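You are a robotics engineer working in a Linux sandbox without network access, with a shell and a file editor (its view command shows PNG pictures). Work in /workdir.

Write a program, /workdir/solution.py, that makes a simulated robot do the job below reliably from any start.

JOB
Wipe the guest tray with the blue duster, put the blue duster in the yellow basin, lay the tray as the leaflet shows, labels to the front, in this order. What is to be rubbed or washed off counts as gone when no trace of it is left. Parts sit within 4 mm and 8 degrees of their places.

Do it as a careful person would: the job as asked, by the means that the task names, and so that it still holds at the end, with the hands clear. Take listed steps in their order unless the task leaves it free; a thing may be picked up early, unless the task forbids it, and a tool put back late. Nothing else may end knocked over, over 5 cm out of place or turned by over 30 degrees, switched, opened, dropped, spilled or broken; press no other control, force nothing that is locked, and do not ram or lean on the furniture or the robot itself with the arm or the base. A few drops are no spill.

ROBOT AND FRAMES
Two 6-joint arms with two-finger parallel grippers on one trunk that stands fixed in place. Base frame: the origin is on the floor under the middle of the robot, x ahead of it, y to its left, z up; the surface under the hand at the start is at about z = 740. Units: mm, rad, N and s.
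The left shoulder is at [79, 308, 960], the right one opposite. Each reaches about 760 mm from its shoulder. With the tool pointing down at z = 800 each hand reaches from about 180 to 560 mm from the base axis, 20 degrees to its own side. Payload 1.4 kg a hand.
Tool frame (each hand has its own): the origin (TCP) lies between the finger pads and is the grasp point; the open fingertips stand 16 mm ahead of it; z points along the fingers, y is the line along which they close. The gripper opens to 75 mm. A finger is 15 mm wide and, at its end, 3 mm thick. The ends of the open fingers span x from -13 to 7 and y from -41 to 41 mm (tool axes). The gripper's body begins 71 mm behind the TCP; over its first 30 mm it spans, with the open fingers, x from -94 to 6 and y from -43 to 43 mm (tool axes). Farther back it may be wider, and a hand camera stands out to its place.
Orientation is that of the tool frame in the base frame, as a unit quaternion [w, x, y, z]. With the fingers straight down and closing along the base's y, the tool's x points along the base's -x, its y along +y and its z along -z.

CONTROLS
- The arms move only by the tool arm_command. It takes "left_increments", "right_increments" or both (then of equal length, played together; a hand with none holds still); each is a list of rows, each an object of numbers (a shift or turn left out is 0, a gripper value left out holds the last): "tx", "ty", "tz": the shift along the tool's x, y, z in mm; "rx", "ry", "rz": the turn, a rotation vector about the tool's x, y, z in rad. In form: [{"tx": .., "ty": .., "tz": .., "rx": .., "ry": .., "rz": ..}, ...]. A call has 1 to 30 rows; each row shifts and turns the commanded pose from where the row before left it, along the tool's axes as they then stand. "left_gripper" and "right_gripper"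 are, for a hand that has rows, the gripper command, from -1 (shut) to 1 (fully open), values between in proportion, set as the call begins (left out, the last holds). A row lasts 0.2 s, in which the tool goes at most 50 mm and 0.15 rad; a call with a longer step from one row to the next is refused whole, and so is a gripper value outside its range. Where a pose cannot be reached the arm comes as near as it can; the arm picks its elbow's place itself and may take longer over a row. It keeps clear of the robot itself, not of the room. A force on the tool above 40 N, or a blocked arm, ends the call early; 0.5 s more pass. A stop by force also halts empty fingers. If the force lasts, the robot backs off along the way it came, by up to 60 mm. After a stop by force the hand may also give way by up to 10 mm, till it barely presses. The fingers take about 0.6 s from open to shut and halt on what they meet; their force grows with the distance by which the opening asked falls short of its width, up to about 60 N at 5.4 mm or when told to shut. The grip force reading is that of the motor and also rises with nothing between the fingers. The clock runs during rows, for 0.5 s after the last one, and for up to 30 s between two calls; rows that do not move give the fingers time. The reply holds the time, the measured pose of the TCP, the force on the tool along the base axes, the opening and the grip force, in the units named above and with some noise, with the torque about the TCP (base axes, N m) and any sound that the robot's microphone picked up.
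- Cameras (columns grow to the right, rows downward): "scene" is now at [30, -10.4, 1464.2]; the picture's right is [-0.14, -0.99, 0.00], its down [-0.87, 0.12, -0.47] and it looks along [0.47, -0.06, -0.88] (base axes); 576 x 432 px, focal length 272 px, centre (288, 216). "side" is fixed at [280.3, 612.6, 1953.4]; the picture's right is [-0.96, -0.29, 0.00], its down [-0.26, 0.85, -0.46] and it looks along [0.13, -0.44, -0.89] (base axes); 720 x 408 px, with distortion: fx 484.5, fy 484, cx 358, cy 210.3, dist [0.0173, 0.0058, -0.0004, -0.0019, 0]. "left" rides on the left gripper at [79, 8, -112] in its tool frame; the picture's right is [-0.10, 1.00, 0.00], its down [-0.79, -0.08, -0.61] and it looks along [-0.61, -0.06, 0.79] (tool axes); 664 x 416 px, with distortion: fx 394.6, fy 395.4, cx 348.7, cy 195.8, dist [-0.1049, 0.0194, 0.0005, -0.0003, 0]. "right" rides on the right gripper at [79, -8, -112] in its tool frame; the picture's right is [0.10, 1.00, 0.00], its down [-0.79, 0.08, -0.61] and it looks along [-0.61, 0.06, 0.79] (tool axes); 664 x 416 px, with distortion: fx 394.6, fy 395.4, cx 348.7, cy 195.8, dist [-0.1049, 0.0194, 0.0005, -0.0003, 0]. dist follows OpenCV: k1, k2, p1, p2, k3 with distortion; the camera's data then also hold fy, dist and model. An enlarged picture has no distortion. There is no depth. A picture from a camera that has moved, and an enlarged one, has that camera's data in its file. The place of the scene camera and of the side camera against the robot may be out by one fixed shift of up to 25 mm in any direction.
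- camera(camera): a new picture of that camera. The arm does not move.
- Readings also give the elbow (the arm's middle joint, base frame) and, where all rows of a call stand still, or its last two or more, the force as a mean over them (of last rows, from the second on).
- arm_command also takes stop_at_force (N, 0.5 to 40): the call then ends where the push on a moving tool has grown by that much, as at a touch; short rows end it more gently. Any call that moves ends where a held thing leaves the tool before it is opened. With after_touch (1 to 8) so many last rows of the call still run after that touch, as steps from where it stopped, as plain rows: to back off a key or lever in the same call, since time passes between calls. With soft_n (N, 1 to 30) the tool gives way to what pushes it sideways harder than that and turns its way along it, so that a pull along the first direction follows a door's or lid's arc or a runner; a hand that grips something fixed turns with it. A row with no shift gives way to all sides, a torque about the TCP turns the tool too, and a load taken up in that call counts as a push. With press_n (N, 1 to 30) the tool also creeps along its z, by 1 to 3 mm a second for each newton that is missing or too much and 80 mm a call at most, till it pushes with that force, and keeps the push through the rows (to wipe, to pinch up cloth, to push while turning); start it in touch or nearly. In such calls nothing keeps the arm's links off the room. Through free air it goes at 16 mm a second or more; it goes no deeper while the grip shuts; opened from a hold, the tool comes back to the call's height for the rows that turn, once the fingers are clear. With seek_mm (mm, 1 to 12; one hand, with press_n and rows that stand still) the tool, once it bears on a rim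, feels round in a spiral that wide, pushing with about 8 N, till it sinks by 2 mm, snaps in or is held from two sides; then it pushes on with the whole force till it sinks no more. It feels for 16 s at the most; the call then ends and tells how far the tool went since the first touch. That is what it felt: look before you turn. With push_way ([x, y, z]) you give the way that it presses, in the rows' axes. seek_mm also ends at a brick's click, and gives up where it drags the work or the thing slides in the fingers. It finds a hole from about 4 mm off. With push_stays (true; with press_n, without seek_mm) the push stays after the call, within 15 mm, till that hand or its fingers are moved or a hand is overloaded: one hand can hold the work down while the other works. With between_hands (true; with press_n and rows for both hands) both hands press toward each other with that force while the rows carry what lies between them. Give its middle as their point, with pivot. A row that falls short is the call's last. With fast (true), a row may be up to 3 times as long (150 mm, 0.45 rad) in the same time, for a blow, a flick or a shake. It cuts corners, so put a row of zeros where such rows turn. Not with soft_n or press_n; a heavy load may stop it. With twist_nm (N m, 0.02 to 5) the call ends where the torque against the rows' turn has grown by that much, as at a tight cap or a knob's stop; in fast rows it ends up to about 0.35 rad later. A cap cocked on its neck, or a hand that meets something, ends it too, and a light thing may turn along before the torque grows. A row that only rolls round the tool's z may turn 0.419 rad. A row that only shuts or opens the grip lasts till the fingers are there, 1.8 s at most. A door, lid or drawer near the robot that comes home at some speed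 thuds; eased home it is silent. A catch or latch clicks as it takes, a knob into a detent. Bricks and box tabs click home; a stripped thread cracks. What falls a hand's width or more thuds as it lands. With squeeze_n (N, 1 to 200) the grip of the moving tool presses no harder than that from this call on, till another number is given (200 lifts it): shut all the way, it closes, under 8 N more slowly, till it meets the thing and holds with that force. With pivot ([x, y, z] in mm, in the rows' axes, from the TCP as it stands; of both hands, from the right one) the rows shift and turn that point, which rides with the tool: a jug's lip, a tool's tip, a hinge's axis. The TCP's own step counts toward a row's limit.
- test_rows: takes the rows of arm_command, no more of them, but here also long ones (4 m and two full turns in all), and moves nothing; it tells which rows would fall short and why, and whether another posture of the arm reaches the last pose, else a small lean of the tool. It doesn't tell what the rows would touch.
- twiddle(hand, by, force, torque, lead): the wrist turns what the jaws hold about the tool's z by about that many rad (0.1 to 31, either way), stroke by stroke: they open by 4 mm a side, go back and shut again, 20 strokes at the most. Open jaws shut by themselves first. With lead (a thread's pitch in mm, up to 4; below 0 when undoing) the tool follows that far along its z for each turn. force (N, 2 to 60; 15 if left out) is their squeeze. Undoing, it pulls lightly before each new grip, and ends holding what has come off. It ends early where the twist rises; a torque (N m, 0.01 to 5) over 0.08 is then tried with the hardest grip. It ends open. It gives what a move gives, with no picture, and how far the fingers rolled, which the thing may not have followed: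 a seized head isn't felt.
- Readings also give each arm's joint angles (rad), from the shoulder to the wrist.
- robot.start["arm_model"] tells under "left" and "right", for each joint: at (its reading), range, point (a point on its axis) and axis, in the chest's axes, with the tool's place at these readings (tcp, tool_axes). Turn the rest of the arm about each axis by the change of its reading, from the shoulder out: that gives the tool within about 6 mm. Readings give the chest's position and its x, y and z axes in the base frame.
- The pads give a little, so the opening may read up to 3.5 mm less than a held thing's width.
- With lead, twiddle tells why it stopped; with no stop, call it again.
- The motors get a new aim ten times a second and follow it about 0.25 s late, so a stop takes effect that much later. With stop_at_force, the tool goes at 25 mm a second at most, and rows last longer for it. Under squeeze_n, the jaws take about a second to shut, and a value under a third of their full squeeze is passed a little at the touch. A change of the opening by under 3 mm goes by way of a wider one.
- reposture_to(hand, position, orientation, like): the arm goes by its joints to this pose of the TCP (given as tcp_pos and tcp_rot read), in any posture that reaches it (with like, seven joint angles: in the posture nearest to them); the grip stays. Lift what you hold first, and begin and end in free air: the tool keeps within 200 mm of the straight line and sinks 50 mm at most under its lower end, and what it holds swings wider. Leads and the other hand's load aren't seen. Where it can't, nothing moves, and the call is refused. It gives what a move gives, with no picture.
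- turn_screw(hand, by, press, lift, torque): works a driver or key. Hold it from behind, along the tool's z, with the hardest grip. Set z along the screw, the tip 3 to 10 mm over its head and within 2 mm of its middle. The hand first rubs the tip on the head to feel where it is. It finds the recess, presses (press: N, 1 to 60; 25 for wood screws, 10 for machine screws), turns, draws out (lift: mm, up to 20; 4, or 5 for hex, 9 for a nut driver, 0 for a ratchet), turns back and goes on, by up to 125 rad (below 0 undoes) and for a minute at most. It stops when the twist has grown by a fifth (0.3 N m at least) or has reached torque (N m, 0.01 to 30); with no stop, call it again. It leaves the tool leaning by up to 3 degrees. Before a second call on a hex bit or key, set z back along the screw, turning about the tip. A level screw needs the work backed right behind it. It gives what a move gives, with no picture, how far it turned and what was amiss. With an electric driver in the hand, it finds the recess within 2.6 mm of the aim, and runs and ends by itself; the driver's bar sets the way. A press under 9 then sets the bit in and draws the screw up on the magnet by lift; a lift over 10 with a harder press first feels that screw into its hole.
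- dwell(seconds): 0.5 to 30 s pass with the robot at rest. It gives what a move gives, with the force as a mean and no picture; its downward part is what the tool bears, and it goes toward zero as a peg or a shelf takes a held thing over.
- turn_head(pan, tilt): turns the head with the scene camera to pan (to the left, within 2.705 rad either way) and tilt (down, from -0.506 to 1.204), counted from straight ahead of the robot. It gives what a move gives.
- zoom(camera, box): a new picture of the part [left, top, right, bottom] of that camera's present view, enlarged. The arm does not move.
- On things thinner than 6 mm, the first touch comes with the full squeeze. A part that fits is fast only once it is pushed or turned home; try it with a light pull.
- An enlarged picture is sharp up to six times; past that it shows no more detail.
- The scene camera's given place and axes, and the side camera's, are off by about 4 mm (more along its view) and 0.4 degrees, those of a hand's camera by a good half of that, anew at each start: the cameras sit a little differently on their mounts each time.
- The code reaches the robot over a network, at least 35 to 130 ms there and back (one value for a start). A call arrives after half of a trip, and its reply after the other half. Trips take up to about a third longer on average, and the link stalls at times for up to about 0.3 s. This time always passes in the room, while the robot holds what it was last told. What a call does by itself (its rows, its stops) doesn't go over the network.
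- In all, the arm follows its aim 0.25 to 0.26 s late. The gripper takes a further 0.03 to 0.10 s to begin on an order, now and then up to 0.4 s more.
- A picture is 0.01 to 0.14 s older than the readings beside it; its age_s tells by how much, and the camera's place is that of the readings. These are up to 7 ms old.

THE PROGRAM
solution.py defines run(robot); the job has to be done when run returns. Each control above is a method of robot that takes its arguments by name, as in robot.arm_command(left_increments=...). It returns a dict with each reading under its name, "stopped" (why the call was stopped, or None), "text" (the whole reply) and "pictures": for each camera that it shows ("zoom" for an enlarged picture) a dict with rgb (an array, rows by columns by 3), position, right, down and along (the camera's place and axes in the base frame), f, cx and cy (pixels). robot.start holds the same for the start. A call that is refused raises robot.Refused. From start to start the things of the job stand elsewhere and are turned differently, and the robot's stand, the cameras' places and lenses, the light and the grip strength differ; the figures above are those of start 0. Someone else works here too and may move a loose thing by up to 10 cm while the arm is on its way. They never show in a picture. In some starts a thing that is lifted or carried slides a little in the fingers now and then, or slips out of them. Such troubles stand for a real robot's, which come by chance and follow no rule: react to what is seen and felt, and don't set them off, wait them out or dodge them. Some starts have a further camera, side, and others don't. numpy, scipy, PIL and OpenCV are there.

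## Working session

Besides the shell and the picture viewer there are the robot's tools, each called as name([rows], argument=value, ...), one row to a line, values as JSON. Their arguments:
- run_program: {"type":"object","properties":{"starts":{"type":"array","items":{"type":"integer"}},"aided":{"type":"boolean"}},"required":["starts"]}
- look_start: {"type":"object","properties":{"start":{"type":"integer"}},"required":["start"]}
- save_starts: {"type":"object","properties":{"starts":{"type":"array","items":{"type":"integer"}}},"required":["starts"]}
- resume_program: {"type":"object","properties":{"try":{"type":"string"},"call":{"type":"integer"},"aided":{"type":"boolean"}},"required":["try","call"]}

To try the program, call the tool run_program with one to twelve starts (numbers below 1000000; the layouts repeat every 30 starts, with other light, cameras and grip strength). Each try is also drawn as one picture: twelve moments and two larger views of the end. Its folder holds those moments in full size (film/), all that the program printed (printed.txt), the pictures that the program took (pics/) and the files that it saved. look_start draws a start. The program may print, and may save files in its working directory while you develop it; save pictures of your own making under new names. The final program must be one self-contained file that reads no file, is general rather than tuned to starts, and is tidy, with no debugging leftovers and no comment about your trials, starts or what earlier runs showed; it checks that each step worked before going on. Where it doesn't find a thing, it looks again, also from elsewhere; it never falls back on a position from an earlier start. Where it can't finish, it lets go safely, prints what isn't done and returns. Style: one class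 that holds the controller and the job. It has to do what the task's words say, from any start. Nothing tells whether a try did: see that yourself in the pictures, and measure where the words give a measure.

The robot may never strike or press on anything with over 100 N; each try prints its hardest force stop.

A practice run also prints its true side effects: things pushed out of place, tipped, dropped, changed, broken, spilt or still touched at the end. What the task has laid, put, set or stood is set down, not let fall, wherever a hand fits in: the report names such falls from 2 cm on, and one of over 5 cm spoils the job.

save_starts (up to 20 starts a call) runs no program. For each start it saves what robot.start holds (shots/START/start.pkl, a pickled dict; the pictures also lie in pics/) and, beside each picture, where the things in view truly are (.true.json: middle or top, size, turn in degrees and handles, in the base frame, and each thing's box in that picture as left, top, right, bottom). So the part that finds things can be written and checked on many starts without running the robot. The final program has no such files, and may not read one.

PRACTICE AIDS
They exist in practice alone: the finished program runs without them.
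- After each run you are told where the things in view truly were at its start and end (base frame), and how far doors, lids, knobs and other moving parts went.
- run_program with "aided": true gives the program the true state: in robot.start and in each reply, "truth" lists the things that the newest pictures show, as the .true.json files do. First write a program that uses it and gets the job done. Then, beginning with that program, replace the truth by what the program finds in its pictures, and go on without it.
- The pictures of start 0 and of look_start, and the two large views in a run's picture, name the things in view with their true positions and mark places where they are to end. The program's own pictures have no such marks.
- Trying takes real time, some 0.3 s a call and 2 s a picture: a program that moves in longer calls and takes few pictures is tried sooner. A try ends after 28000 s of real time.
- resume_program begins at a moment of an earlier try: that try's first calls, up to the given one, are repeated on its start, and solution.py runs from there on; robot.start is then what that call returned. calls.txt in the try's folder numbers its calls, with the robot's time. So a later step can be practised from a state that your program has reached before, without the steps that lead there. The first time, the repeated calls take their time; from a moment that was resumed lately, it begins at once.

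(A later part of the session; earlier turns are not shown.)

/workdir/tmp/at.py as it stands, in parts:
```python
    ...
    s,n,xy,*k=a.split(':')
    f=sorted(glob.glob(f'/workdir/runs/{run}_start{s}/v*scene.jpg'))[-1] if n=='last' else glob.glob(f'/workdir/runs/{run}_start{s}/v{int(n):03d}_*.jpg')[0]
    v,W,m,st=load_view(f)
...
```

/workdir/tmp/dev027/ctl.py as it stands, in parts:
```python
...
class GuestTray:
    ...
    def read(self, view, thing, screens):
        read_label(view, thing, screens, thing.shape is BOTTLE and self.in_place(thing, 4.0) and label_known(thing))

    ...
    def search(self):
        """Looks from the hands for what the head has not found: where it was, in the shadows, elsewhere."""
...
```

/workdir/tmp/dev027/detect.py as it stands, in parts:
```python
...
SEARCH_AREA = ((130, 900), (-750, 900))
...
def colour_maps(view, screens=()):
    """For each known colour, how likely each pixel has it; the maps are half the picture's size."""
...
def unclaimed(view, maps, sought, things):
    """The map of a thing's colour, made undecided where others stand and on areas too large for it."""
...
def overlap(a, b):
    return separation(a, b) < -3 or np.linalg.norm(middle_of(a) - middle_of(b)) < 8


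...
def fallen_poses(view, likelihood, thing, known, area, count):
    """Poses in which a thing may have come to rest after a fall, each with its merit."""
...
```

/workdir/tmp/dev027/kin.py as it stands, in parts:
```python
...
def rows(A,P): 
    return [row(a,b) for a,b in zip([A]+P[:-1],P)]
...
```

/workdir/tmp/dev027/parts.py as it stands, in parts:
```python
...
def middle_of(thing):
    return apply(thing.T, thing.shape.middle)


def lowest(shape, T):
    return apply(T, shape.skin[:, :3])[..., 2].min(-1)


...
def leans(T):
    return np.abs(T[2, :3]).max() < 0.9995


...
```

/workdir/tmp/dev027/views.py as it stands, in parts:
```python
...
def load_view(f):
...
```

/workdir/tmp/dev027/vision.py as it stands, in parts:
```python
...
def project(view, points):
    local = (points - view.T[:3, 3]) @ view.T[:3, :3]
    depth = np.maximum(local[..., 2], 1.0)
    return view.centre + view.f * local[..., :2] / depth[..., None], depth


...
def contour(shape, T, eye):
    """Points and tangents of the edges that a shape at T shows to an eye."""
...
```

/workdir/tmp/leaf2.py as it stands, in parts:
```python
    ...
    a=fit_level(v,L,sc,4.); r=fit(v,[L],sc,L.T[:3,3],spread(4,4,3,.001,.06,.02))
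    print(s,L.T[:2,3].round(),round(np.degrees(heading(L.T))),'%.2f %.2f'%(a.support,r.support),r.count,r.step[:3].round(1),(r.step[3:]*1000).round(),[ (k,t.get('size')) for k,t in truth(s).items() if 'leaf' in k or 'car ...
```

```bash
cd /workdir && cat > tmp/drops.py <<'E'
import glob,re,sys
for run in sys.argv[1:]:
  for d in sorted(glob.glob(f'runs/{run}_start*')):
    L=open(d+'/trace.txt').read().split('\n'); cur=None; t=0; T=[]
    for l in L:
        m=re.match(r'  #\d+ ([\d.]+)',l)
        if m: t=float(m.group(1))
        T.append(t)
    for i,l in enumerate(L):
        m=re.match(r'take\( (.*?) <',l)
        if m: cur=m.group(1)
        if l.startswith('DROP') or 'left the tool' in l:
            found='?'; laid=None; ctx=''
            for j in range(i+1,len(L)):
                m=re.search(re.escape(cur)+r':(\[.*?\](?:(?:LYING|LEANS)\[.*?\])?)',L[j]) if L[j].startswith('   find') else None
                if m and found=='?': found=re.sub(r'\s+',' ',m.group(1)).replace('.','')
                if L[j].startswith(' LAID '+cur+' ['): laid=T[j]; break
            print(d[-2:].replace('t',' '),'DROP' if l.startswith('DROP') else 'slip',f'{T[i]:.0f}',cur,found,'laid +%.0f'%(laid-T[i]) if laid else 'NEVER (left %.0f)'%(T[-1]-T[i]))
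E
python3 tmp/drops.py 027 | sort -k4,5 -s
```

```text
69 DROP 186 back coaster [ 450 -179 763]LEANS[-24 43 -87] laid +86
81 DROP 183 back coaster [482 22 752] laid +44
83 DROP 240 back coaster [ 461 -205 770]LEANS[ 95 -31 9] laid +98
84 DROP 279 back coaster [ 508 -112 748] laid +51
87 DROP 210 back coaster ? laid +71
74 DROP 1186 back cover [ 461 -231 748] laid +44
86 DROP 790 back cover [ 460 -265 748] laid +52
81 DROP 756 back glass [ 561 -185 766]LYING[ 99 -13 -0] laid +278
87 DROP 1051 back glass [ 455 -282 766]LYING[-98 19 0] laid +164
88 DROP 886 back glass [391 -48 767]LEANS[-100 -3 7] laid +94
88 slip 922 back glass [486 -69 767]LEANS[ 46 -88 6] laid +59
89 DROP 1066 back glass [424 -62 803] laid +78
61 DROP 1096 body lotion [423 366 757]LYING[-19 -98 -0] laid +102
66 DROP 983 body lotion [427 126 757]LYING[ 23 -97 0] laid +139
78 DROP 1166 body lotion ? laid +63
87 DROP 733 body lotion [218 -89 776]LEANS[-77 -31 -56] laid +218
89 slip 762 body lotion [504 332 788] laid +46
66 DROP 93 bottle stand [351 72 768]LEANS[-1 18 98] laid +52
69 DROP 68 bottle stand [308 220 764]LEANS[-1 13 99] laid +49
78 DROP 86 bottle stand [328 128 779]LEANS[ -0 -9 100] laid +48
84 DROP 135 bottle stand [327 447 752] laid +40
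61 DROP 47 carton rack [502 265 775]LYING[ -2 -0 100] laid +46
81 DROP 49 carton rack [512 376 760]LYING[54 84 0] NEVER (left 1110)
83 slip 48 carton rack [635 309 755] laid +67
83 slip 76 carton rack [630 312 755] laid +40
84 DROP 50 carton rack [472 534 755] laid +66
84 slip 81 carton rack [476 548 755] laid +35
78 DROP 474 conditioner ? NEVER (left 792)
86 slip 432 conditioner [370 420 787] laid +49
86 DROP 432 conditioner [370 420 787] laid +49
61 DROP 598 conditioner [375 250 815] laid +342
88 DROP 399 conditioner [441 604 757]LYING[81 59 -0] laid +72
66 DROP 499 dental kit [332 211 762]LYING[-96 28 -0] laid +131
69 DROP 476 dental kit [402 354 751]LYING[72 69 -0] laid +102
83 DROP 584 dental kit [315 445 762]LYING[ 93 -37 0] laid +102
84 DROP 586 dental kit [301 464 762]LYING[-100 6 0] laid +85
87 DROP 471 dental kit [445 45 769]LEANS[ 76 -56 -33] laid +122
61 DROP 268 front coaster [504 6 762]LEANS[-53 -3 85] laid +50
69 DROP 302 front coaster [343 -79 752] laid +41
81 DROP 268 front coaster [505 57 760]LEANS[-38 -1 92] laid +47
83 DROP 394 front coaster [ 376 -132 768] laid +42
84 DROP 346 front coaster [ 575 -125 748] laid +52
86 DROP 164 front coaster [ 327 -153 748] laid +40
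87 DROP 297 front coaster [ 256 -163 752] laid +37
89 DROP 246 front coaster [ 623 -231 748]LYING[ -0 0 -100] NEVER (left 1017)
81 DROP 1100 front cover [ 478 -175 748] laid +50
69 DROP 1190 front glass [ 248 -124 787]LEANS[-16 -98 8] NEVER (left 70)
69 slip 1248 front glass ? NEVER (left 11)
81 DROP 794 front glass [429 -85 766]LYING[100 3 -0] laid +183
84 DROP 1242 front glass ? NEVER (left 20)
87 DROP 1238 front glass ? NEVER (left 14)
83 DROP 926 shampoo ? NEVER (left 335)
86 DROP 534 shampoo ? laid +32
78 DROP 1022 shampoo [305 392 757]LYING[ 5 -100 -0] NEVER (left 244)
74 DROP 668 shampoo [345 183 818]LEANS[ -3 -42 91] laid +108
66 DROP 819 shampoo [407 164 757]LYING[75 67 -0] laid +126
89 DROP 638 shampoo [487 179 757]LYING[100 8 -0] laid +112
66 DROP 376 shower cap [284 178 751]LYING[ -1 100 -0] laid +96
84 DROP 519 shower cap [490 436 777] laid +52
86 DROP 284 shower cap [571 94 770]LEANS[-88 2 48] NEVER (left 617)
88 DROP 283 shower cap [500 508 777] laid +54
89 DROP 455 shower cap [467 173 777] laid +47
61 DROP 953 shower gel [315 368 788] laid +58
69 DROP 654 shower gel [271 256 757]LYING[ -3 100 -0] laid +127
69 slip 695 shower gel [319 267 757]LYING[-54 -84 -0] laid +87
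74 DROP 593 shower gel ? laid +60
81 DROP 440 shower gel [336 230 789]LEANS[45 85 27] laid +101
84 DROP 727 shower gel [380 442 757]LYING[-74 -68 0] laid +133
88 DROP 488 shower gel [312 272 782]LEANS[-17 92 -36] laid +181
87 DROP 985 soap ? laid +49
88 DROP 807 soap [312 363 760]LEANS[ 1 -32 -95] laid +48
69 slip 1004 soap [544 223 751] laid +61
89 DROP 917 soap [558 -93 787]LEANS[-92 -2 -39] laid +323
89 slip 1040 soap [558 -93 787]LEANS[-92 -2 -39] laid +201
74 DROP 840 soap [622 298 795]LEANS[-98 -7 -17] NEVER (left 429)
84 DROP 956 soap [684 -47 793]LEANS[-98 -11 -17] NEVER (left 306)
61 DROP 147 soap dish [129 547 783]LYING[ 98 -18 0] NEVER (left 1123)
74 DROP 97 soap dish ? laid +50
78 DROP 149 soap dish [688 736 769]LYING[-75 67 0] laid +282
83 DROP 176 soap dish [689 714 769]LYING[-74 67 -0] NEVER (left 1086)
84 DROP 192 soap dish ? laid +235
84 slip 229 soap dish ? laid +197
74 DROP 287 vanity kit [370 286 751]LYING[-97 24 -0] laid +128
83 DROP 482 vanity kit [458 195 803]LEANS[ 6 -15 -99] laid +60
84 DROP 450 vanity kit [389 540 777] laid +48
86 DROP 230 vanity kit [515 104 763]LEANS[ 94 -0 -34] NEVER (left 670)
89 DROP 370 vanity kit [462 393 751]LYING[-76 -65 -0] laid +72
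```

```bash
cd /workdir && cat dev/views.py; cat tmp/g39.py | head -30; grep -n "DROP shampoo" -A28 runs/027_start83/trace.txt | cut -c1-170
```

```text
from load import *
import json,re
def load_view(f):
    m=pickle.load(open(f[:-3]+'pkl','rb')); c=m['centre']+0.5
    v=make_view(dict(rgb=cv2.imread(f)[:,:,::-1],f=m['f'],cx=c[0],cy=c[1]),m['T']); W=make_things()
    for n,T in m['things'].items(): W[n].T=T
    held=m.get('held'); st=[t for t in W.values() if t.T is not None and t.name!=held]
    if 'tool' in m:
        v.blinds.append(Record(T=m['tool'],shape=hand_shape(m['gap'])))
    v.screens=st+v.blinds
    if held:
        W[held].T=m['tool']@m['grip']; v.screens.append(Record(T=W[held].T,shape=W[held].shape))
    return v,W,m,st
def hand_views(d):
    """file, arm, given camera pose, lag"""
    J=[json.load(open(f)) for f in sorted(glob.glob(d+'/pics/*_zoom.json'),key=lambda f:int(os.path.basename(f).split('_')[0]))]
    J=[j for j in J if j['f']<600]; out=[]; lag={}; held=None
    for l in open(d+'/trace.txt'):
        m=re.match(r'  #\d+ [\d.]+ arm .*(left|right)_in?=.* lag \[([^]]*)\]',l)
        if m: lag[m.group(1)]=np.array(m.group(2).split(),float)
        m=re.match(r'  look (v\d+_(left|right)\S*) ',l)
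        if m: out.append((f'{d}/{m.group(1)}.jpg',m.group(2),given_pose(J[len(out)]),lag.get(m.group(2),np.zeros(6))))
    assert len(out)==len(J),(len(out),len(J))
    return out
from load import *
import time
rows=[]
for pat in ('123_scene','136_scene'):
    v,W,m=loadv('025_start39',pat)
    t=W['back glass']; t.T=None; t.strayed=True; known=[x for x in W.values() if x.T is not None]
    maps=colour_maps(v,known+v.blinds); t0=time.time()
    C=fallen_poses(v,unclaimed(v,maps,t,known),t,known,SEARCH_AREA,4); print(time.time()-t0)
    C=sorted(C,key=lambda c:-c.merit)
    for c in C[:7]:
        print(middle_of(c),c.T[:3,2],round(c.merit,2),leans(c.T),round(lowest(c.shape,c.T)),[k.name for k in known if overlap(c,k)])
    print([ (k,x) for k,x in m['truth'].items() if 'glass' in k])
    im=v.rgb.astype(np.uint8).copy(); p=project(v,np.array([410,-250,760.]))[0].astype(int)
    im=np.clip(im*1.5,0,255).astype(np.uint8); sl=np.s_[p[1]-130:p[1]+130,p[0]-150:p[0]+150]; row=[im[sl]]
    for c in C[:3]:
        a=im.copy()
        for q in project(v,contour(GLASS,c.T,v.T[:3,3])[0])[0]: cv2.circle(a,tuple(q.round().astype(int)),1,(255,0,0),-1)
        row.append(a[sl])
    rows.append(np.hstack(row))
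save('/workdir/tmp/a.png',cv2.resize(np.vstack(rows),None,fx=1.2,fy=1.2))
927:DROP shampoo [374. 110. 868.]
928-  #618 927.1 arm left_gr=0.17 left_in=2 tcp [348. 128. 933.] lag [  8. -15.  15. -15.   8.   7.] F [0.4, 0.0, 0.8] gap 44.1 
929-  #619 930.1 arm left_gr=-1.0 left_in=2 tcp [348. 129. 932.] lag [  5. -14.  13. -13.   6.   5.] F [0.6, -0.2, 0.5] gap 0.0 
930-   FORGET shampoo [471. 233. 740.]
931- put -> False
932-lay( shampoo )
933-survey( )
934-  #621 937.5 arm left_in=23 tcp [-154.  519.  947.] lag [ 7. 10. -6. -9.  4.  1.] F [-0.2, 0.7, 0.5] gap 0.0 
935-  overview v142_scene
936-   label conditioner [2. 2.]
937-   label shower gel [170.   2.]
938-   fit back glass <sup 0.56 n144 [-0.4  2.  -0. ] [-0. -0. -0.]>
939-   find shampoo:-
940-  #634 948.4 rep hand=right like=[-2.359716138928284, 0.31426016311871574, 0.0, 1.5841938896852217, 1.2371701185616093, 1.580849577801414, 0.003039688521788574] tcp [
941-  #635 955.1 arm right_i=30 tcp [ 380. -497. 1000.] lag [ 574.  357. -377.   14.  121. -680.] F [-2.8, 0.2, -1.4] gap 74.9 
942-  #636 958.1 arm right_i=12 tcp [ 538. -293.  961.] lag [  3.  16. -15.  -4.   9. -14.] F [-2.6, -1.0, -0.2] gap 74.9 
943-  look v143_right_ <sup 0.59 n466 [0.6 1.5 0.1] [ 2. -3.  0.]>  back glass:1.09[-0.9  1.6] 
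944-   find shampoo:-
945-  #638 965.0 arm right_i=30 tcp [  34. -499. 1013.] lag [-655.  441. -218. -201.   -8.    3.] F [-0.4, -0.4, 1.3] gap 74.9 
946-  #639 966.8 arm right_i=6 tcp [-156. -519.  948.] lag [-6.  9. -8. -9.  1. 15.] F [2.0, 1.2, 0.7] gap 74.9 
947-  #640 967.6 rep hand=left like=[-2.3507992938152036, 0.30112117880618156, 0.0, 1.6000194077666354, 1.227236636159423, 1.5658930792816068, -0.002971595962278056] tcp 
948-  #641 974.3 arm left_in=30 tcp [500. 198. 923.] lag [-247.  150. -143.  -50.   28.   86.] F [-1.5, 0.5, -1.0] gap 0.0 
949-  #642 975.7 arm left_in=4 tcp [494.  78. 899.] lag [ -2.  28. -34.   4.   7.   9.] F [-2.6, 0.6, -0.9] gap 0.0 
950-  look v144_left_ <sup 0.74 n941 [-0.4  1.4  0.7] [1. 1. 2.]>  
951-   find shampoo:-
952-  #644 979.5 arm left_in=14 tcp [ 464.  511. 1019.] lag [ -2. -18.   6.   5.  -9.  -1.] F [1.1, 0.3, 0.2] gap 0.0 
953-  look v145_left_ <sup 0.93 n26 [ 0.3 -0.3  0.1] [-1. -1.  0.]> UNPLACED 
954-   find shampoo:-
955-  #646 986.3 arm left_in=30 tcp [-90. 521. 975.] lag [181. 164. -88. -82.   7.   6.] F [0.3, -1.3, -0.2] gap 0.0 
```

```bash
cd /workdir && cat dev/vision.py dev/cloth.py
```

```text
# ---------------------------------------------------------------- pictures

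def make_view(picture, T):
    """A picture with its camera's pose; its blinds are the parts of the robot that hide things in it."""
    rgb = picture["rgb"].astype(np.float32)
    return Record(rgb=rgb, smooth=cv2.GaussianBlur(rgb, (0, 0), 0.7), T=T, f=picture["f"], blinds=[PLATE],
                  centre=np.array([picture["cx"], picture["cy"]]) - 0.5)


def given_pose(picture):
    return squared(pose(np.c_[picture["right"], picture["down"], picture["along"]], picture["position"]))


def project(view, points):
    local = (points - view.T[:3, 3]) @ view.T[:3, :3]
    depth = np.maximum(local[..., 2], 1.0)
    return view.centre + view.f * local[..., :2] / depth[..., None], depth


def on_level(view, pixels, z):
    """Where the rays through these pixels meet the level z."""
    pixels = np.asarray(pixels, float)
    rays = np.concatenate([(pixels - view.centre) / view.f, np.ones_like(pixels[..., :1])], -1)
    rays = rays @ view.T[:3, :3].T
    return view.T[:3, 3] + rays * ((z - view.T[2, 3]) / rays[..., 2:])


def in_frame(view, pixels, margin=2):
    size = np.array(view.rgb.shape[1::-1])
    return ((pixels > margin) & (pixels < size - 1 - margin)).all(-1)


def sample(image, pixels):
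    """Interpolated image values at a two-dimensional array of pixel positions."""
    pixels = pixels.astype(np.float32)
    return np.concatenate([cv2.remap(image, pixels[k:k + 30000], None, cv2.INTER_LINEAR,
                                     borderMode=cv2.BORDER_REPLICATE)
                           for k in range(0, len(pixels), 30000)])


def hidden(eye, points, screen, T, margin):
    """Which points lie behind or in the convex screen (grown by the margin) that stands at T."""
    middle, rays = apply(T, screen.middle) - eye, points - eye
    near = middle @ middle - (rays @ middle) ** 2 / dot(rays, rays) < (screen.radius + 2 * abs(margin)) ** 2
    if near.any():
        start = screen.planes[:, :3] @ apply(inv(T), eye) + screen.planes[:, 3] - margin
        rate = rays[near] @ T[:3, :3] @ screen.planes[:, :3].T
        cross = -start / np.where(np.abs(rate) < 1e-9, 1e-9, rate)
        enter = np.where(rate < 0, cross, 0).max(1)
        near[near] = enter < np.minimum(np.where(rate >= 0, cross, 1).min(1), 1)
    return near


def contour(shape, T, eye):
    """Points and tangents of the edges that a shape at T shows to an eye."""
    eye = apply(inv(T), eye)
    edges = shape.edges
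    points, tangents, first, second = (edges[:, k:k + 3] for k in (0, 3, 6, 9))
    sight = unit(eye - points)
    a, b = dot(first, sight) > 0, dot(second, sight) > 0
    middle = unit(first + second)
    across = unit(np.cross(tangents, sight))
    across *= np.sign(dot(across, middle))[:, None]
    points = points + edges[:, 12:] * np.where((a & b)[:, None], middle, across)
    shown = (a | b) & ~(a & b & (edges[:, 12] > 1.6))
    points, tangents = [points[shown]], [tangents[shown]]
    z, radius, slope = shape.wall.T
    cosine = (radius + slope * (eye[2] - z)) / max(np.hypot(*eye[:2]), 1e-6)
    z, radius, slope, cosine = (v[np.abs(cosine) < 0.98] for v in (z, radius, slope, cosine))
    for side in (-1, 1):
        angle = np.arctan2(eye[1], eye[0]) + side * np.arccos(cosine)
        c, s = np.cos(angle), np.sin(angle)
        points.append(np.c_[radius * c, radius * s, z])
        tangents.append(unit(np.c_[slope * c, slope * s, np.ones_like(z)]))
    points, tangents = np.vstack(points), np.vstack(tangents)
    for screen in shape.screens:
        shown = ~hidden(eye, points, screen, np.eye(4), -0.6)
        points, tangents = points[shown], tangents[shown]
    return apply(T, points), tangents @ T[:3, :3].T


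def unobstructed(eye, points, owners, things):
    """Which points no thing hides; owners holds for each point the id of the thing it lies on."""
    shown = np.ones(len(points), bool)
    for thing in things:
        for screen in thing.shape.screens:
            shown &= (owners == id(thing)) | ~hidden(eye, points, screen, thing.T, thing.shape.halo)
    return shown


def visible_edges(view, things, screens):
    """The edges that the picture should show, each with the number of its thing."""
    eye = view.T[:3, 3]
    found = [contour(thing.shape, thing.T, eye) for thing in things]
    points, tangents = (np.vstack([f[k] for f in found]) for k in (0, 1))
    numbers = np.repeat(np.arange(len(things)), [len(f[0]) for f in found])
    pixels, depth = project(view, points)
    along = project(view, points + tangents)[0] - pixels
    keep = in_frame(view, pixels) & (depth > 30) & (np.linalg.norm(along, axis=1) * depth > 0.2 * view.f)
    if keep.any():
        keep[keep] = unobstructed(eye, points[keep], np.array([id(thing) for thing in things])[numbers[keep]], screens)
    return Record(points=points[keep], pixels=pixels[keep], depth=depth[keep], numbers=numbers[keep],
                  normals=unit(along[keep])[:, ::-1] * [1, -1])


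def edge_profiles(view, edges, reach):
    """How strongly the colour steps across each edge, at offsets from -reach to reach pixels."""
    offsets = np.arange(-reach - 1, reach + 2)[None, :, None]
    line = edges.pixels[:, None] + offsets * edges.normals[:, None]
    along = edges.normals[:, None, ::-1] * [1, -1]
    before, centre, after = (sample(view.smooth, line + k * along) for k in (-1.5, 0, 1.5))
    colour = (before + centre + after) / 3
    level = cv2.blur(colour.mean(-1), (5, 1))[:, 1:-1] + 20

    def size(step):
        grey = step.mean(-1, keepdims=True)
        return np.sqrt(grey[..., 0] ** 2 + 1.5 * ((step - grey) ** 2).sum(-1)) / level

    across, lengthwise = size(colour[:, 2:] - colour[:, :-2]), size((after - before)[:, 1:-1])
    return np.maximum(across - 0.5 * lengthwise, 0) * in_frame(view, line[:, 1:-1], 1)


def edge_peaks(profiles):
    """Saturated strength of each local maximum of the profiles, and its refined offset."""
    before, here, after = profiles[:, :-2], profiles[:, 1:-1], profiles[:, 2:]
    peak = (here >= before) & (here > after)
    shift = 0.5 * (before - after) / np.minimum(before - 2 * here + after, -1e-6)
    offset = np.arange(here.shape[1]) - here.shape[1] // 2 + np.where(peak, shift, 0)
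    rival = maximum_filter1d(here, 9, axis=1)
    return peak * here ** 2 / (here ** 2 + 0.05 ** 2) * np.sqrt(here / (rival + 1e-6)), offset


def edge_rates(view, edges, pivot):
    """Pixels that each edge moves across itself for a shift of, and a turn about, the pivot."""
    R = view.T[:3, :3]
    ray = (edges.pixels - view.centre) / view.f
    slope = np.c_[edges.normals, -dot(edges.normals, ray)] * (view.f / edges.depth)[:, None] @ R.T
    return np.c_[slope, np.cross(edges.points - pivot, slope)]


def reach_of(rates):
    """Pixels by which most edges move for a step as large as expected."""
    return np.percentile(np.linalg.norm(rates, axis=1), 80) if len(rates) > 12 else 0.0


def search_step(strength, rates, rng):
    """The step, in units of its prior spread, that puts the most edges on colour steps."""
    size, middle = rates.shape[1], strength.shape[1] // 2
    if reach_of(rates) < 1.5:
        return np.zeros(size)
    rows = rng.permutation(len(rates))[:65 * size]
    strength, rates = strength[rows], rates[rows]
    extent = np.sqrt((rates ** 2).sum(1).mean())
    stiffness = rates.T @ rates / len(rates)
    steps = np.vstack([np.zeros(size), 1.2 * rng.standard_normal((40 * size ** 2, size))])
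    for blur in np.geomspace(max(extent / 3, 1.5), 0.9, size + 1):
        blurred = strength.copy()
        for d in range(-int(3 * blur), int(3 * blur) + 1):
            blurred = np.maximum(blurred, np.roll(strength, d, 1) * np.exp(-0.5 * (d / blur) ** 2))
        blurred -= 0.7 * blurred.mean(1, keepdims=True)
        columns = np.clip(np.rint(steps @ rates.T).astype(int) + middle, 0, 2 * middle)
        scores = blurred[np.arange(len(rows)), columns].mean(1) - 0.024 * (steps ** 2).mean(1)
        best = steps[np.argsort(-scores)[:size ** 2]]
        jitter = np.linalg.cholesky(np.linalg.inv(stiffness / (0.4 * blur) ** 2 + 4 * np.eye(size)))
        steps = np.vstack([best, np.repeat(best, 25, 0) + rng.standard_normal((25 * len(best), size)) @ jitter.T])
    return best[0]


def refine_step(strength, offset, rates, noise, width, gone, step):
    """Improves a step, which adds to one gone before, by the colour steps next to the edges."""
    rows = np.arange(len(rates))
    for _ in range(5):
        match = strength / (1 + ((offset - (rates @ step)[:, None]) / width) ** 2) ** 2
        column = match.argmax(1)
        weight = match[rows, column] / noise / 3
        certainty = rates.T @ (rates * weight[:, None]) + np.eye(len(step))
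        step = np.linalg.solve(certainty, rates.T @ (weight * offset[rows, column]) - gone)
    return step, certainty


def level_spread(thing, shift):
    """The spread of sliding and turning for a thing whose ends may be off by a shift."""
    round_one = thing.shape.turns == ROUND and abs(thing.T[2, 2]) > 0.9
    return np.array([shift, shift, 1e-4 if round_one else shift / max(0.7 * thing.shape.radius, 40)])


def fit(view, things, screens, pivot, prior, loose=False):
    """Moves the things as one body until their edges lie on the picture's.

    The prior is the covariance of a shift of, and a turn about, the pivot. If they are loose, each
    may also slide and turn by itself as far as its doubt allows. The result holds the common step
    and what the picture tells of it (information), the share of the edges that was found (support),
    and for each thing its own pose, doubt, support and count of edges.
    """
    rng = np.random.default_rng(0)
    root = np.linalg.cholesky(prior)
    moved = [Record(shape=thing.shape, T=thing.T) for thing in things]
    others = [s for s in screens if not any(s is thing for thing in things)]
    spreads = np.array([level_spread(thing, thing.doubt) for thing in things if loose]).reshape(-1, 3)
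    gone = np.zeros(6 + spreads.size)
    result = Record(step=np.zeros(6), information=np.zeros((6, 6)), support=0.0, count=0, motion=np.eye(4),
                    each=[Record(T=thing.T, doubt=np.inf, support=0.0, count=0) for thing in things])
    for stage, scale, width in (("all", 1.0, 2.5), ("all", 0.25, 2.5), ("each", 1.0, 1.5), ("each", 0.0, 1.0)):
        edges = visible_edges(view, moved, moved + others)
        if len(edges.points) < 12:
            break
        rates = np.zeros((len(edges.points), len(gone)))
        rates[:, :6] = edge_rates(view, edges, pivot + result.step[:3]) @ root
        groups = [(edges.numbers >= 0, slice(0, 6))] if stage == "all" else []
        for k in np.unique(edges.numbers) if loose and stage == "each" else ():
            groups.append((edges.numbers == k, slice(6 + 3 * k, 9 + 3 * k)))
            rates[groups[-1]] = edge_rates(view, edges, middle_of(moved[k]))[groups[-1][0]][:, [0, 1, 5]] * spreads[k]
        extent = scale * max((reach_of(rates[group]) for group in groups), default=0.0)
        strength, offset = edge_peaks(edge_profiles(view, edges, int(min(3 * extent, 120)) + 7))
        step = np.zeros(len(gone))
        for rows, columns in groups:
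            step[columns] = scale * search_step(strength[rows], scale * rates[rows, columns], rng)
        noise = 0.5 ** 2 + (0.3 * view.f / edges.depth) ** 2
        step, certainty = refine_step(strength, offset, rates, noise, width, gone, step)
        gone += step
        found = (strength * np.exp(-(offset - (rates @ step)[:, None]) ** 2 / (4 * noise[:, None]))).max(1)
        left = np.linalg.inv(certainty)
        result.step, result.support, result.count = root @ gone[:6], found.mean(), len(found)
        result.information = np.linalg.inv(root @ left[:6, :6] @ root.T) - np.linalg.inv(prior)
        result.motion = twist(result.step, pivot)
        for k, (thing, copy, own) in enumerate(zip(things, moved, result.each)):
            if loose:
                x, y, turn = gone[6 + 3 * k:9 + 3 * k] * spreads[k]
                own.T = twist(np.array([x, y, 0, 0, 0, turn]), middle_of(thing)) @ thing.T
                own.doubt = thing.doubt * np.sqrt(np.diag(left)[6 + 3 * k:8 + 3 * k].max())
            copy.T = result.motion @ own.T
            own.count = np.count_nonzero(edges.numbers == k)
            own.support = found[edges.numbers == k].sum() / max(own.count, 1)
    return result




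# ---------------------------------------------------------------- the duster and the dirt

FLOOR_HALF = np.array([169.0, 121.0])
RUB_HALF = FLOOR_HALF - 42
RUB_LEVEL, RUB_PRESS = 27.5, 11.0


def deep_blue(colours):
    red, green, blue = np.moveaxis(np.log(colours + 6), -1, 0)
    return (blue - green > 0.5) & (blue - red > 0.55)


def duster_share(view, duster):
    """How much of what the picture shows of the duster's supposed middle is deep blue."""
    points = apply(duster.T, level_grid(((-30, 31), (-30, 31)), 6, 12).reshape(-1, 3))
    pixels = project(view, points)[0]
    shown = in_frame(view, pixels) & unobstructed(view.T[:3, 3], points, np.full(len(points), id(duster)), view.screens)
    return (deep_blue(sample(view.smooth, pixels[None])[0]) & shown).sum() / max(shown.sum(), 1)


def find_duster(view, known):
    """The pose of the largest deep blue patch that has about the duster's size, or nothing."""
    mask = cv2.morphologyEx(np.uint8(deep_blue(view.smooth)), cv2.MORPH_OPEN, np.ones((5, 5)))
    found = []
    for border in cv2.findContours(mask, cv2.RETR_EXTERNAL, cv2.CHAIN_APPROX_NONE)[0]:
        points = on_level(view, border[:, 0], TABLE + 14)[:, :2].astype(np.float32)
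        moments = cv2.moments(points)
        if 2500 < moments["m00"] < 45000:
            middle = np.array([moments["m10"], moments["m01"], TABLE * moments["m00"]]) / moments["m00"]
            yaw = wrap(np.radians(cv2.minAreaRect(points)[2]), np.pi / 2)
            found.append((moments["m00"], flat(*middle[:2], support_level(middle, known), yaw)))
    return max(found, key=lambda entry: entry[0])[1] if found else None


def find_marks(view, tray, known):
    """Places on the tray's floor, in its own axes, that are darker than all around, and by how much."""
    grid = level_grid(np.c_[-FLOOR_HALF, FLOOR_HALF], 0.7, TRAY.floor)
    points = apply(tray.T, grid.reshape(-1, 3)).reshape(grid.shape)
    light = cv2.GaussianBlur(np.log(sample(view.rgb, project(view, points)[0]).mean(-1) + 5), (0, 0), 1.3)
    depth = cv2.morphologyEx(light, cv2.MORPH_BLACKHAT, np.ones((15, 15)))
    depth -= cv2.medianBlur(cv2.blur(depth, (15, 15)), 5) / 2
    peaks = (depth == cv2.dilate(depth, np.ones((9, 9)))) & (np.abs(grid[..., :2]) < FLOOR_HALF - 16).all(-1)
    peaks &= depth > np.clip(8 * np.median(np.abs(depth)), 0.02, 0.05)
    shown = unobstructed(view.T[:3, 3], points[peaks], np.zeros(peaks.sum()), known)
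    return np.c_[grid[peaks][:, :2], depth[peaks]][shown]


def patch_around(middle, half, rounds):
    """A rectangle to rub over, kept so far from the rim that the duster does not push the tray."""
    half = np.minimum(half, RUB_HALF)
    middle = np.clip(middle, half - RUB_HALF, RUB_HALF - half)
    return Record(low=middle - half, high=middle + half, rounds=rounds)


def patches_for(marks):
    """Patches that cover these marks, with the more rounds the darker the mark."""
    patches = []
    for x, y, depth in marks[np.argsort(-marks[:, 2])]:
        if not any(np.abs(np.clip([x, y], -RUB_HALF, RUB_HALF) - (patch.low + patch.high) / 2).max() < 24
                   for patch in patches):
            patches.append(patch_around(np.array([x, y]), np.array([22.0, 22.0]), 3 + int(12 * depth)))
    return patches


def strokes(patch):
    """The corners of a path that runs to and fro over a patch both ways, and round its edge."""
    (x0, y0), (x1, y1) = patch.low, patch.high
    xs, ys = (np.linspace(a, b, int((b - a) / 32) + 2) for a, b in ((x0, x1), (y0, y1)))
    along = [(x, y) for k, y in enumerate(ys) for x in (x0, x1)[::(-1) ** k]]
    across = [(x, y) for k, x in enumerate(xs) for y in (y1, y0)[::(-1) ** k]]
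    return np.array((along + across + [(x1, y0), (x0, y0)]) * patch.rounds)
```

```bash
cd /workdir && cat > tmp/fnd.py <<'E'
# fnd.py RUN start:NNN:name ... : candidates of the fallen finder
from views import *
import time
run=sys.argv[1]; rows=[]
for a in sys.argv[2:]:
    s,n,name,xy=a.split(':'); f=glob.glob(f'/workdir/runs/{run}_start{s}/v{int(n):03d}_*.jpg')[0]
    v,W,m,st=load_view(f); t=W[name.replace('_',' ')]; t.T=None; t.strayed=True
    known=[x for x in W.values() if x.T is not None]
    maps=colour_maps(v,known+v.blinds); t0=time.time(); lk=unclaimed(v,maps,t,known)
    C=fallen_poses(v,lk,t,known,SEARCH_AREA,4); print(a,round(time.time()-t0,1))
    C=sorted(C,key=lambda c:-c.merit)
    for c in C[:5]:
        print('  ',middle_of(c).round(),(100*c.T[:3,2]).round(),'%.2f %.2f'%(c.merit,c.tint),leans(c.T),round(lowest(c.shape,c.T)),[k.name for k in known if overlap(c,k)])
    p=project(v,np.r_[[float(c) for c in xy.split(',')],765.])[0].astype(int); P=150
    im=np.pad(np.clip(v.rgb*200/np.percentile(v.rgb,98),0,255).astype(np.uint8),((P,P),(P,P),(0,0))); sl=np.s_[p[1]+P-110:p[1]+P+110,p[0]:p[0]+2*P]
    L=np.pad(np.dstack([cv2.pyrUp(lk)*255]*3).clip(0,255).astype(np.uint8),((P,P),(P,P),(0,0))); row=[im[sl],L[sl]]
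    for c in (C+[None]*2)[:2]:
        b=im.copy()
        if c:
            for q in project(v,contour(t.shape,c.T,v.T[:3,3])[0])[0]: cv2.circle(b,tuple(q.round().astype(int)+P),1,(255,0,0),-1)
        row.append(b[sl])
    rows.append(np.hstack(row))
cv2.imwrite('/workdir/tmp/a.png',np.vstack(rows)[:,:,::-1])
E
for x in "78 conditioner" "74 soap" "84 soap" "61 soap.dish" "83 soap.dish" "78 soap.dish" "84 soap.dish" "89 soap"; do set -- $x; echo $1 $(grep -A12 "DROP $2 \[" runs/027_start$1/trace.txt | grep "DROP\|overview"); done
```

```text
78 DROP conditioner [335. 86. 861.] overview v079_scene
74 DROP soap [374. 124. 888.] overview v145_scene
84 DROP soap [440. 168. 890.] overview v142_scene
61 DROP soap dish [435. 200. 874.] overview v021_scene
83 DROP soap dish [470. 189. 875.] overview v028_scene
78 DROP soap dish [550. 289. 871.] overview v024_scene
84 DROP soap dish [365. 170. 868.] overview v027_scene
89 DROP soap [303. 165. 889.] overview v147_scene
```

```bash
cd /workdir && ./py ../tmp/fnd.py 027 83:142:shampoo:268,101 78:79:conditioner:344,117 74:145:soap:388,127 61:21:soap_dish:452,187 83:28:soap_dish:420,179 78:24:soap_dish:550,289 84:27:soap_dish:365,170
```

```text
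83:142:shampoo:268,101 7.6
   [275.  94. 761.] [-61. -79.   0.] 0.68 0.57 False 744 ['tray']
   [267.  90. 783.] [-37. -66. -66.] 0.48 0.64 True 744 []
   [267.  90. 783.] [-37. -66. -65.] 0.47 0.59 True 744 []
   [269.  91. 778.] [-62. -78.   6.] 0.47 0.69 True 758 []
   [269.  91. 778.] [-61. -79.   6.] 0.45 0.69 True 758 []
78:79:conditioner:344,117 0.3
   [809. 747. 757.] [-45.  89.   0.] 0.21 0.79 False 740 []
   [824. 745. 757.] [-26.  96.  -0.] 0.17 0.75 False 740 []
   [792. 735. 757.] [-66. -75.   0.] 0.14 0.78 False 740 []
   [759. 711. 787.] [ -0.   0. 100.] 0.14 0.64 False 740 []
   [753. 702. 787.] [  0.  -0. 100.] 0.13 0.64 False 740 []
74:145:soap:388,127 0.6
   [776. 759. 759.] [ -1. 100.   0.] 0.38 0.67 False 740 []
   [786. 767. 751.] [   0.    0. -100.] 0.35 0.67 False 740 []
   [751. 764. 769.] [-74.  67.   0.] 0.30 0.61 False 740 []
   [758. 758. 769.] [-11.  99.  -0.] 0.28 0.69 False 740 []
   [763. 768. 759.] [ 78. -63.  -0.] 0.24 0.60 False 740 []
61:21:soap_dish:452,187 0.8
   [129. 547. 783.] [ 98. -18.   0.] 1.33 0.76 False 740 []
   [168. 768. 783.] [-95.  32.  -0.] 1.17 0.70 False 740 []
   [175. 786. 769.] [ 98. -19.   0.] 1.15 0.69 False 740 []
   [167. 744. 783.] [ 98. -19.   0.] 1.12 0.69 False 740 []
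   [196. 544. 783.] [ 98. -21.   0.] 1.04 0.69 False 740 []
83:28:soap_dish:420,179 0.9
   [683. 707. 783.] [ 73. -68.   0.] 0.74 0.74 False 740 []
   [694. 703. 783.] [-37.  93.   0.] 0.71 0.71 False 740 []
   [702. 697. 783.] [ 71. -71.  -0.] 0.65 0.71 False 740 []
   [709. 718. 769.] [-51.  86.  -0.] 0.64 0.69 False 740 []
   [720. 729. 769.] [-50.  87.  -0.] 0.58 0.57 False 740 []
78:24:soap_dish:550,289 4.3
   [141. 709. 769.] [ 99. -17.   0.] 1.26 0.65 False 740 []
   [133. 699. 783.] [100.   4.  -0.] 1.09 0.72 False 740 []
   [688. 736. 769.] [-75.  67.   0.] 1.02 0.62 False 740 []
   [132. 693. 783.] [-92.  39.  -0.] 0.97 0.64 False 740 []
   [548. 289. 749.] [ -0.  -0. 100.] 0.84 0.43 False 740 ['soap']
84:27:soap_dish:365,170 0.9
   [131. 709. 769.] [ 99. -15.  -0.] 1.36 0.68 False 740 []
   [131. 706. 783.] [ 99. -15.   0.] 1.31 0.60 False 740 []
   [124. 714. 769.] [-99.  12.  -0.] 1.23 0.63 False 740 []
   [123. 681. 783.] [100.  -2.  -0.] 1.12 0.75 False 740 []
   [364. 170. 753.] [  0.  -0. 100.] 1.10 0.51 False 744 []
```

View /workdir/tmp/a.png

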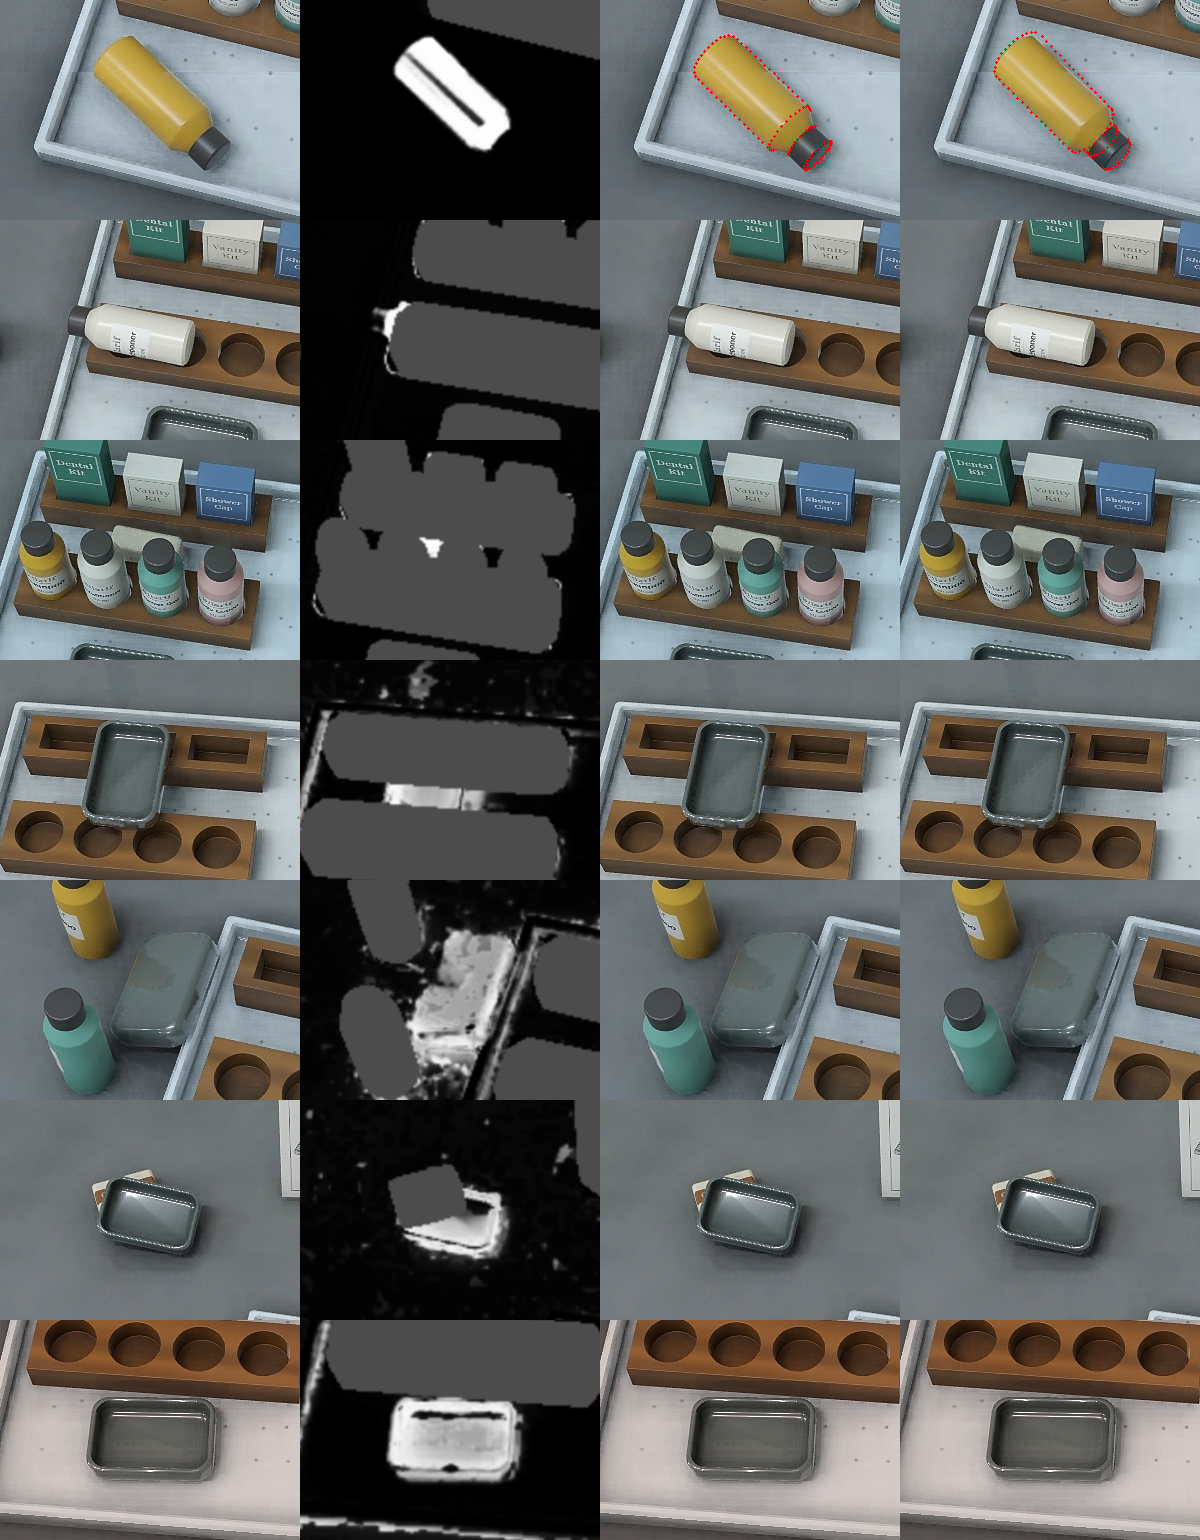

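```bash
cd /workdir && cat tmp/lying.py; cat dev/shapes.py | sed -n 1,107p; cat > tmp/dist.py <<'E'
import glob,re,sys
import numpy as np
o=[]
for d in sorted(glob.glob('runs/027_start*')):
    L=open(d+'/trace.txt').read().split('\n')
    for i,l in enumerate(L):
        m=re.match(r'DROP (.*?) \[(.*)\]',l)
        if m:
            for j in range(i+1,i+25):
                k=re.search(re.escape(m.group(1))+r':\[(.*?)\]',L[j]) if j<len(L) and L[j].startswith('   find') else None
                if k: o.append((round(np.linalg.norm((np.array(k.group(1).split(),float)-np.array(m.group(2).split(),float))[:2])),m.group(1))); break
print(sorted(o)[30:])
E
python3 tmp/dist.py
```

```text
from sim import *
import time
def setup(s,name):
    T,P=pickle.load(open(f'/workdir/tmp/w{s}.pkl','rb')); W=make_things()
    for n,(t,i) in P.items(): W[n].T=t
    W['duster'].T=W['basin'].T@flat(0,0,4)
    known=lambda x=None:[t for t in W.values() if t.T is not None and t is not x]
    region=ConvexHull(np.vstack([apply(t.T,t.shape.skin[:,:3])[:,:2] for t in known(W['leaflet'])])).equations
    for row in LAYOUT:
        if row[0]==name: break
        W[row[0]].T=home_pose(W[row[0]])
    return W,known,region
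NAMES=['body lotion','shampoo','dental kit','shower cap','soap','front glass','back cover','back coaster','soap dish','carton rack','bottle stand']
if __name__=='__main__':
  for seed in map(int,sys.argv[1:]):
    rng=np.random.default_rng(seed); s=seed%30; name=NAMES[seed%len(NAMES)]; W,known,region=setup(s,name); t=W[name]; arms=arms_at()
    if t.T is None: continue
    src,home=t.T[:3,3],home_pose(t)[:3,3]; k=rng.integers(1,len(t.shape.rests))
    for _ in range(500):
        p=src+(home-src)*rng.random()+rng.normal(0,40,3); p[2]=support_level(p,known(t))
        t.T=flat(*p,rng.random()*2*np.pi)@t.shape.rests[k]; pts=apply(t.T,t.shape.skin[:,:3]); pts[:,2]=np.maximum(pts[:,2],TABLE+9)
        if clearance(pts,0.,known(t)+[PLATE])>3 and p[0]>230: break
    yaws=np.arange(t.shape.turns)*2*np.pi/t.shape.turns
    if t.label is not None: yaws=rng.choice(yaws,1)
    tg=home_pose(t)@pose(rz(yaws)); o=f'{name} rest{k} at {t.T[:3,3].round()} z{t.T[:3,2].round(1)}: '; t0=time.time()
    for k in range(5):
        m=plan_move(arms,t,tg,known(t)+[PLATE],region)
        if not m: o+='FAIL'; break
        o+='%s%d/%d/%d%s '%(m.arm.name[0],np.degrees(np.arccos(min(-m.tool[2,2],1))),np.degrees(np.arccos(min(-(m.target@inv(m.grip))[2,2],1))),m.cost,{'lay':'','set aside':'>'+'_'*(not upright(m.target)),'draw':'DRAW'}[m.kind])
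        t.T=m.target
        if m.kind=='lay': break
    else: o+='LOOP'
    print(seed,o,'%.0fs'%(time.time()-t0))
# ---------------------------------------------------------------- shapes
# A shape stands on z = 0 with its front towards -y. Its edges are rows of point, tangent, the two
# adjoining normals and rounding radius. Screens hide what is behind them; solids are kept clear of.

def outline(length, width, corner, step=4.0):
    """Points and outward normals round a rectangle with rounded corners (or a circle)."""
    points, normals = [], []
    half = np.array([length / 2 - corner, width / 2 - corner, 0])
    for k, signs in enumerate(([1, 1, 0], [-1, 1, 0], [-1, -1, 0], [1, -1, 0])):
        centre, after = half * signs, half * [-signs[1], signs[0], 0]
        count = int(np.ceil(corner * np.pi / 2 / step))
        for angle in (k + (np.arange(count) + 0.5) / max(count, 1)) * np.pi / 2:
            normals.append(rz(angle)[:, 0])
            points.append(centre + corner * normals[-1])
        count = int(np.linalg.norm(after - centre) / step)
        for share in (np.arange(count) + 0.5) / max(count, 1):
            normals.append(rz((k + 1) * np.pi / 2)[:, 0])
            points.append(centre + (after - centre) * share + corner * normals[-1])
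    return np.array(points), np.array(normals)


def brim(length, width, corner, z, facing=1, rounding=0.0, inward=False, x=0.0, step=4.0):
    """The edge between a wall and a level face that looks up (1) or down (-1)."""
    points, normals = outline(length, width, corner, step)
    normals = -normals if inward else normals
    level = np.tile(UP * facing, (len(points), 1))
    points = points + [x, 0, z] - rounding * (normals + level)
    return np.c_[points, np.cross(UP, normals), normals, level, np.full(len(points), rounding)]


def ring(diameter, z, **options):
    return brim(diameter, diameter, diameter / 2, z, **options)


def posts(length, width, low, high, rounding=0.0):
    """The four upright edges of a block."""
    return np.array([[sx * (length / 2 - rounding), sy * (width / 2 - rounding), z, *UP,
                      sx, 0, 0, 0, sy, 0, rounding]
                     for sx in (-1, 1) for sy in (-1, 1) for z in np.arange(low + 2, high - 1, 4.0)])


def block(length, width, height, rounding=0.0):
    return [brim(length, width, rounding, height, 1, rounding),
            brim(length, width, rounding, 0, -1, rounding),
            posts(length, width, rounding, height - rounding, rounding)]


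def lathe(profile):
    """Points on the wall of a turned body, whose outline depends on where it is seen from."""
    rows = []
    for (z0, r0), (z1, r1) in zip(profile, profile[1:]):
        count = int(np.hypot(z1 - z0, r1 - r0) / 4)
        for share in (np.arange(count) + 0.5) / max(count, 1):
            rows.append([z0 + (z1 - z0) * share, r0 + (r1 - r0) * share, (r1 - r0) / (z1 - z0)])
    return np.array(rows).reshape(-1, 3)


def convex(points):
    points = np.array(points, float)
    middle = points.mean(0)
    return Record(points=points, planes=np.unique(ConvexHull(points).equations.round(5), axis=0),
                  middle=middle, radius=np.linalg.norm(points - middle, axis=1).max())


def box(x, y, z):
    return convex([[a, b, c] for a in x for b in y for c in z])


def slab(length, width, height):
    return box((-length / 2, length / 2), (-width / 2, width / 2), (0, height))


def turned(profile):
    angles = np.arange(20) * np.pi / 10
    return convex([[r * np.cos(a), r * np.sin(a), z] for z, r in profile for a in angles])


def solid(length, width, corner, low, high, wall=0.0, frame=np.eye(4)):
    """An upright prism with rounded corners; with a wall thickness, only its wall."""
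    return Record(length=length, width=width, corner=corner, low=low, high=high, wall=wall, frame=frame)


def distance(points, body, T):
    """How far points lie outside a solid of a thing at T."""
    local = apply(inv(T @ body.frame), points)
    x = np.abs(local[..., 0]) - body.length / 2 + body.corner
    y = np.abs(local[..., 1]) - body.width / 2 + body.corner
    side = np.hypot(np.maximum(x, 0), np.maximum(y, 0)) + np.minimum(np.maximum(x, y), 0) - body.corner
    if body.wall:
        side = np.maximum(side, -side - body.wall)
    level = np.maximum(local[..., 2] - body.high, body.low - local[..., 2])
    return np.hypot(np.maximum(side, 0), np.maximum(level, 0)) + np.minimum(np.maximum(side, level), 0)


def surface(body):
    """Rows of point and normal, spread over the outside of a solid."""
    height = body.high - body.low
    step = np.sqrt(body.length * body.width + (body.length + body.width) * height) / 7
    rim, normals = outline(body.length, body.width, body.corner, step)
    rows = [np.c_[rim + z * UP, normals]
            for z in np.linspace(body.low + 1, body.high - 1, int(height / step) + 2)]
    for share in (0.3, 0.65, 0.9):
        face = share * rim[::1 if share > 0.5 else 3]
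        rows += [np.c_[face + z * UP, np.tile(facing * UP, (len(face), 1))]
                 for z, facing in ((body.low, -1), (body.high, 1))]
    rows = np.vstack(rows)
    return np.c_[apply(body.frame, rows[:, :3]), rows[:, 3:] @ body.frame[:3, :3].T]
[(45, 'vanity kit'), (48, 'vanity kit'), (49, 'carton rack'), (55, 'shampoo'), (58, 'front coaster'), (61, 'dental kit'), (61, 'shampoo'), (62, 'shower cap'), (64, 'conditioner'), (66, 'shampoo'), (68, 'shower gel'), (71, 'dental kit'), (72, 'back glass'), (72, 'shower gel'), (74, 'dental kit'), (76, 'back glass'), (76, 'shower gel'), (77, 'body lotion'), (80, 'vanity kit'), (82, 'dental kit'), (82, 'dental kit'), (89, 'front coaster'), (96, 'back glass'), (97, 'body lotion'), (99, 'shower cap'), (157, 'body lotion'), (325, 'soap'), (463, 'soap dish'), (468, 'soap dish'), (569, 'soap dish')]
```

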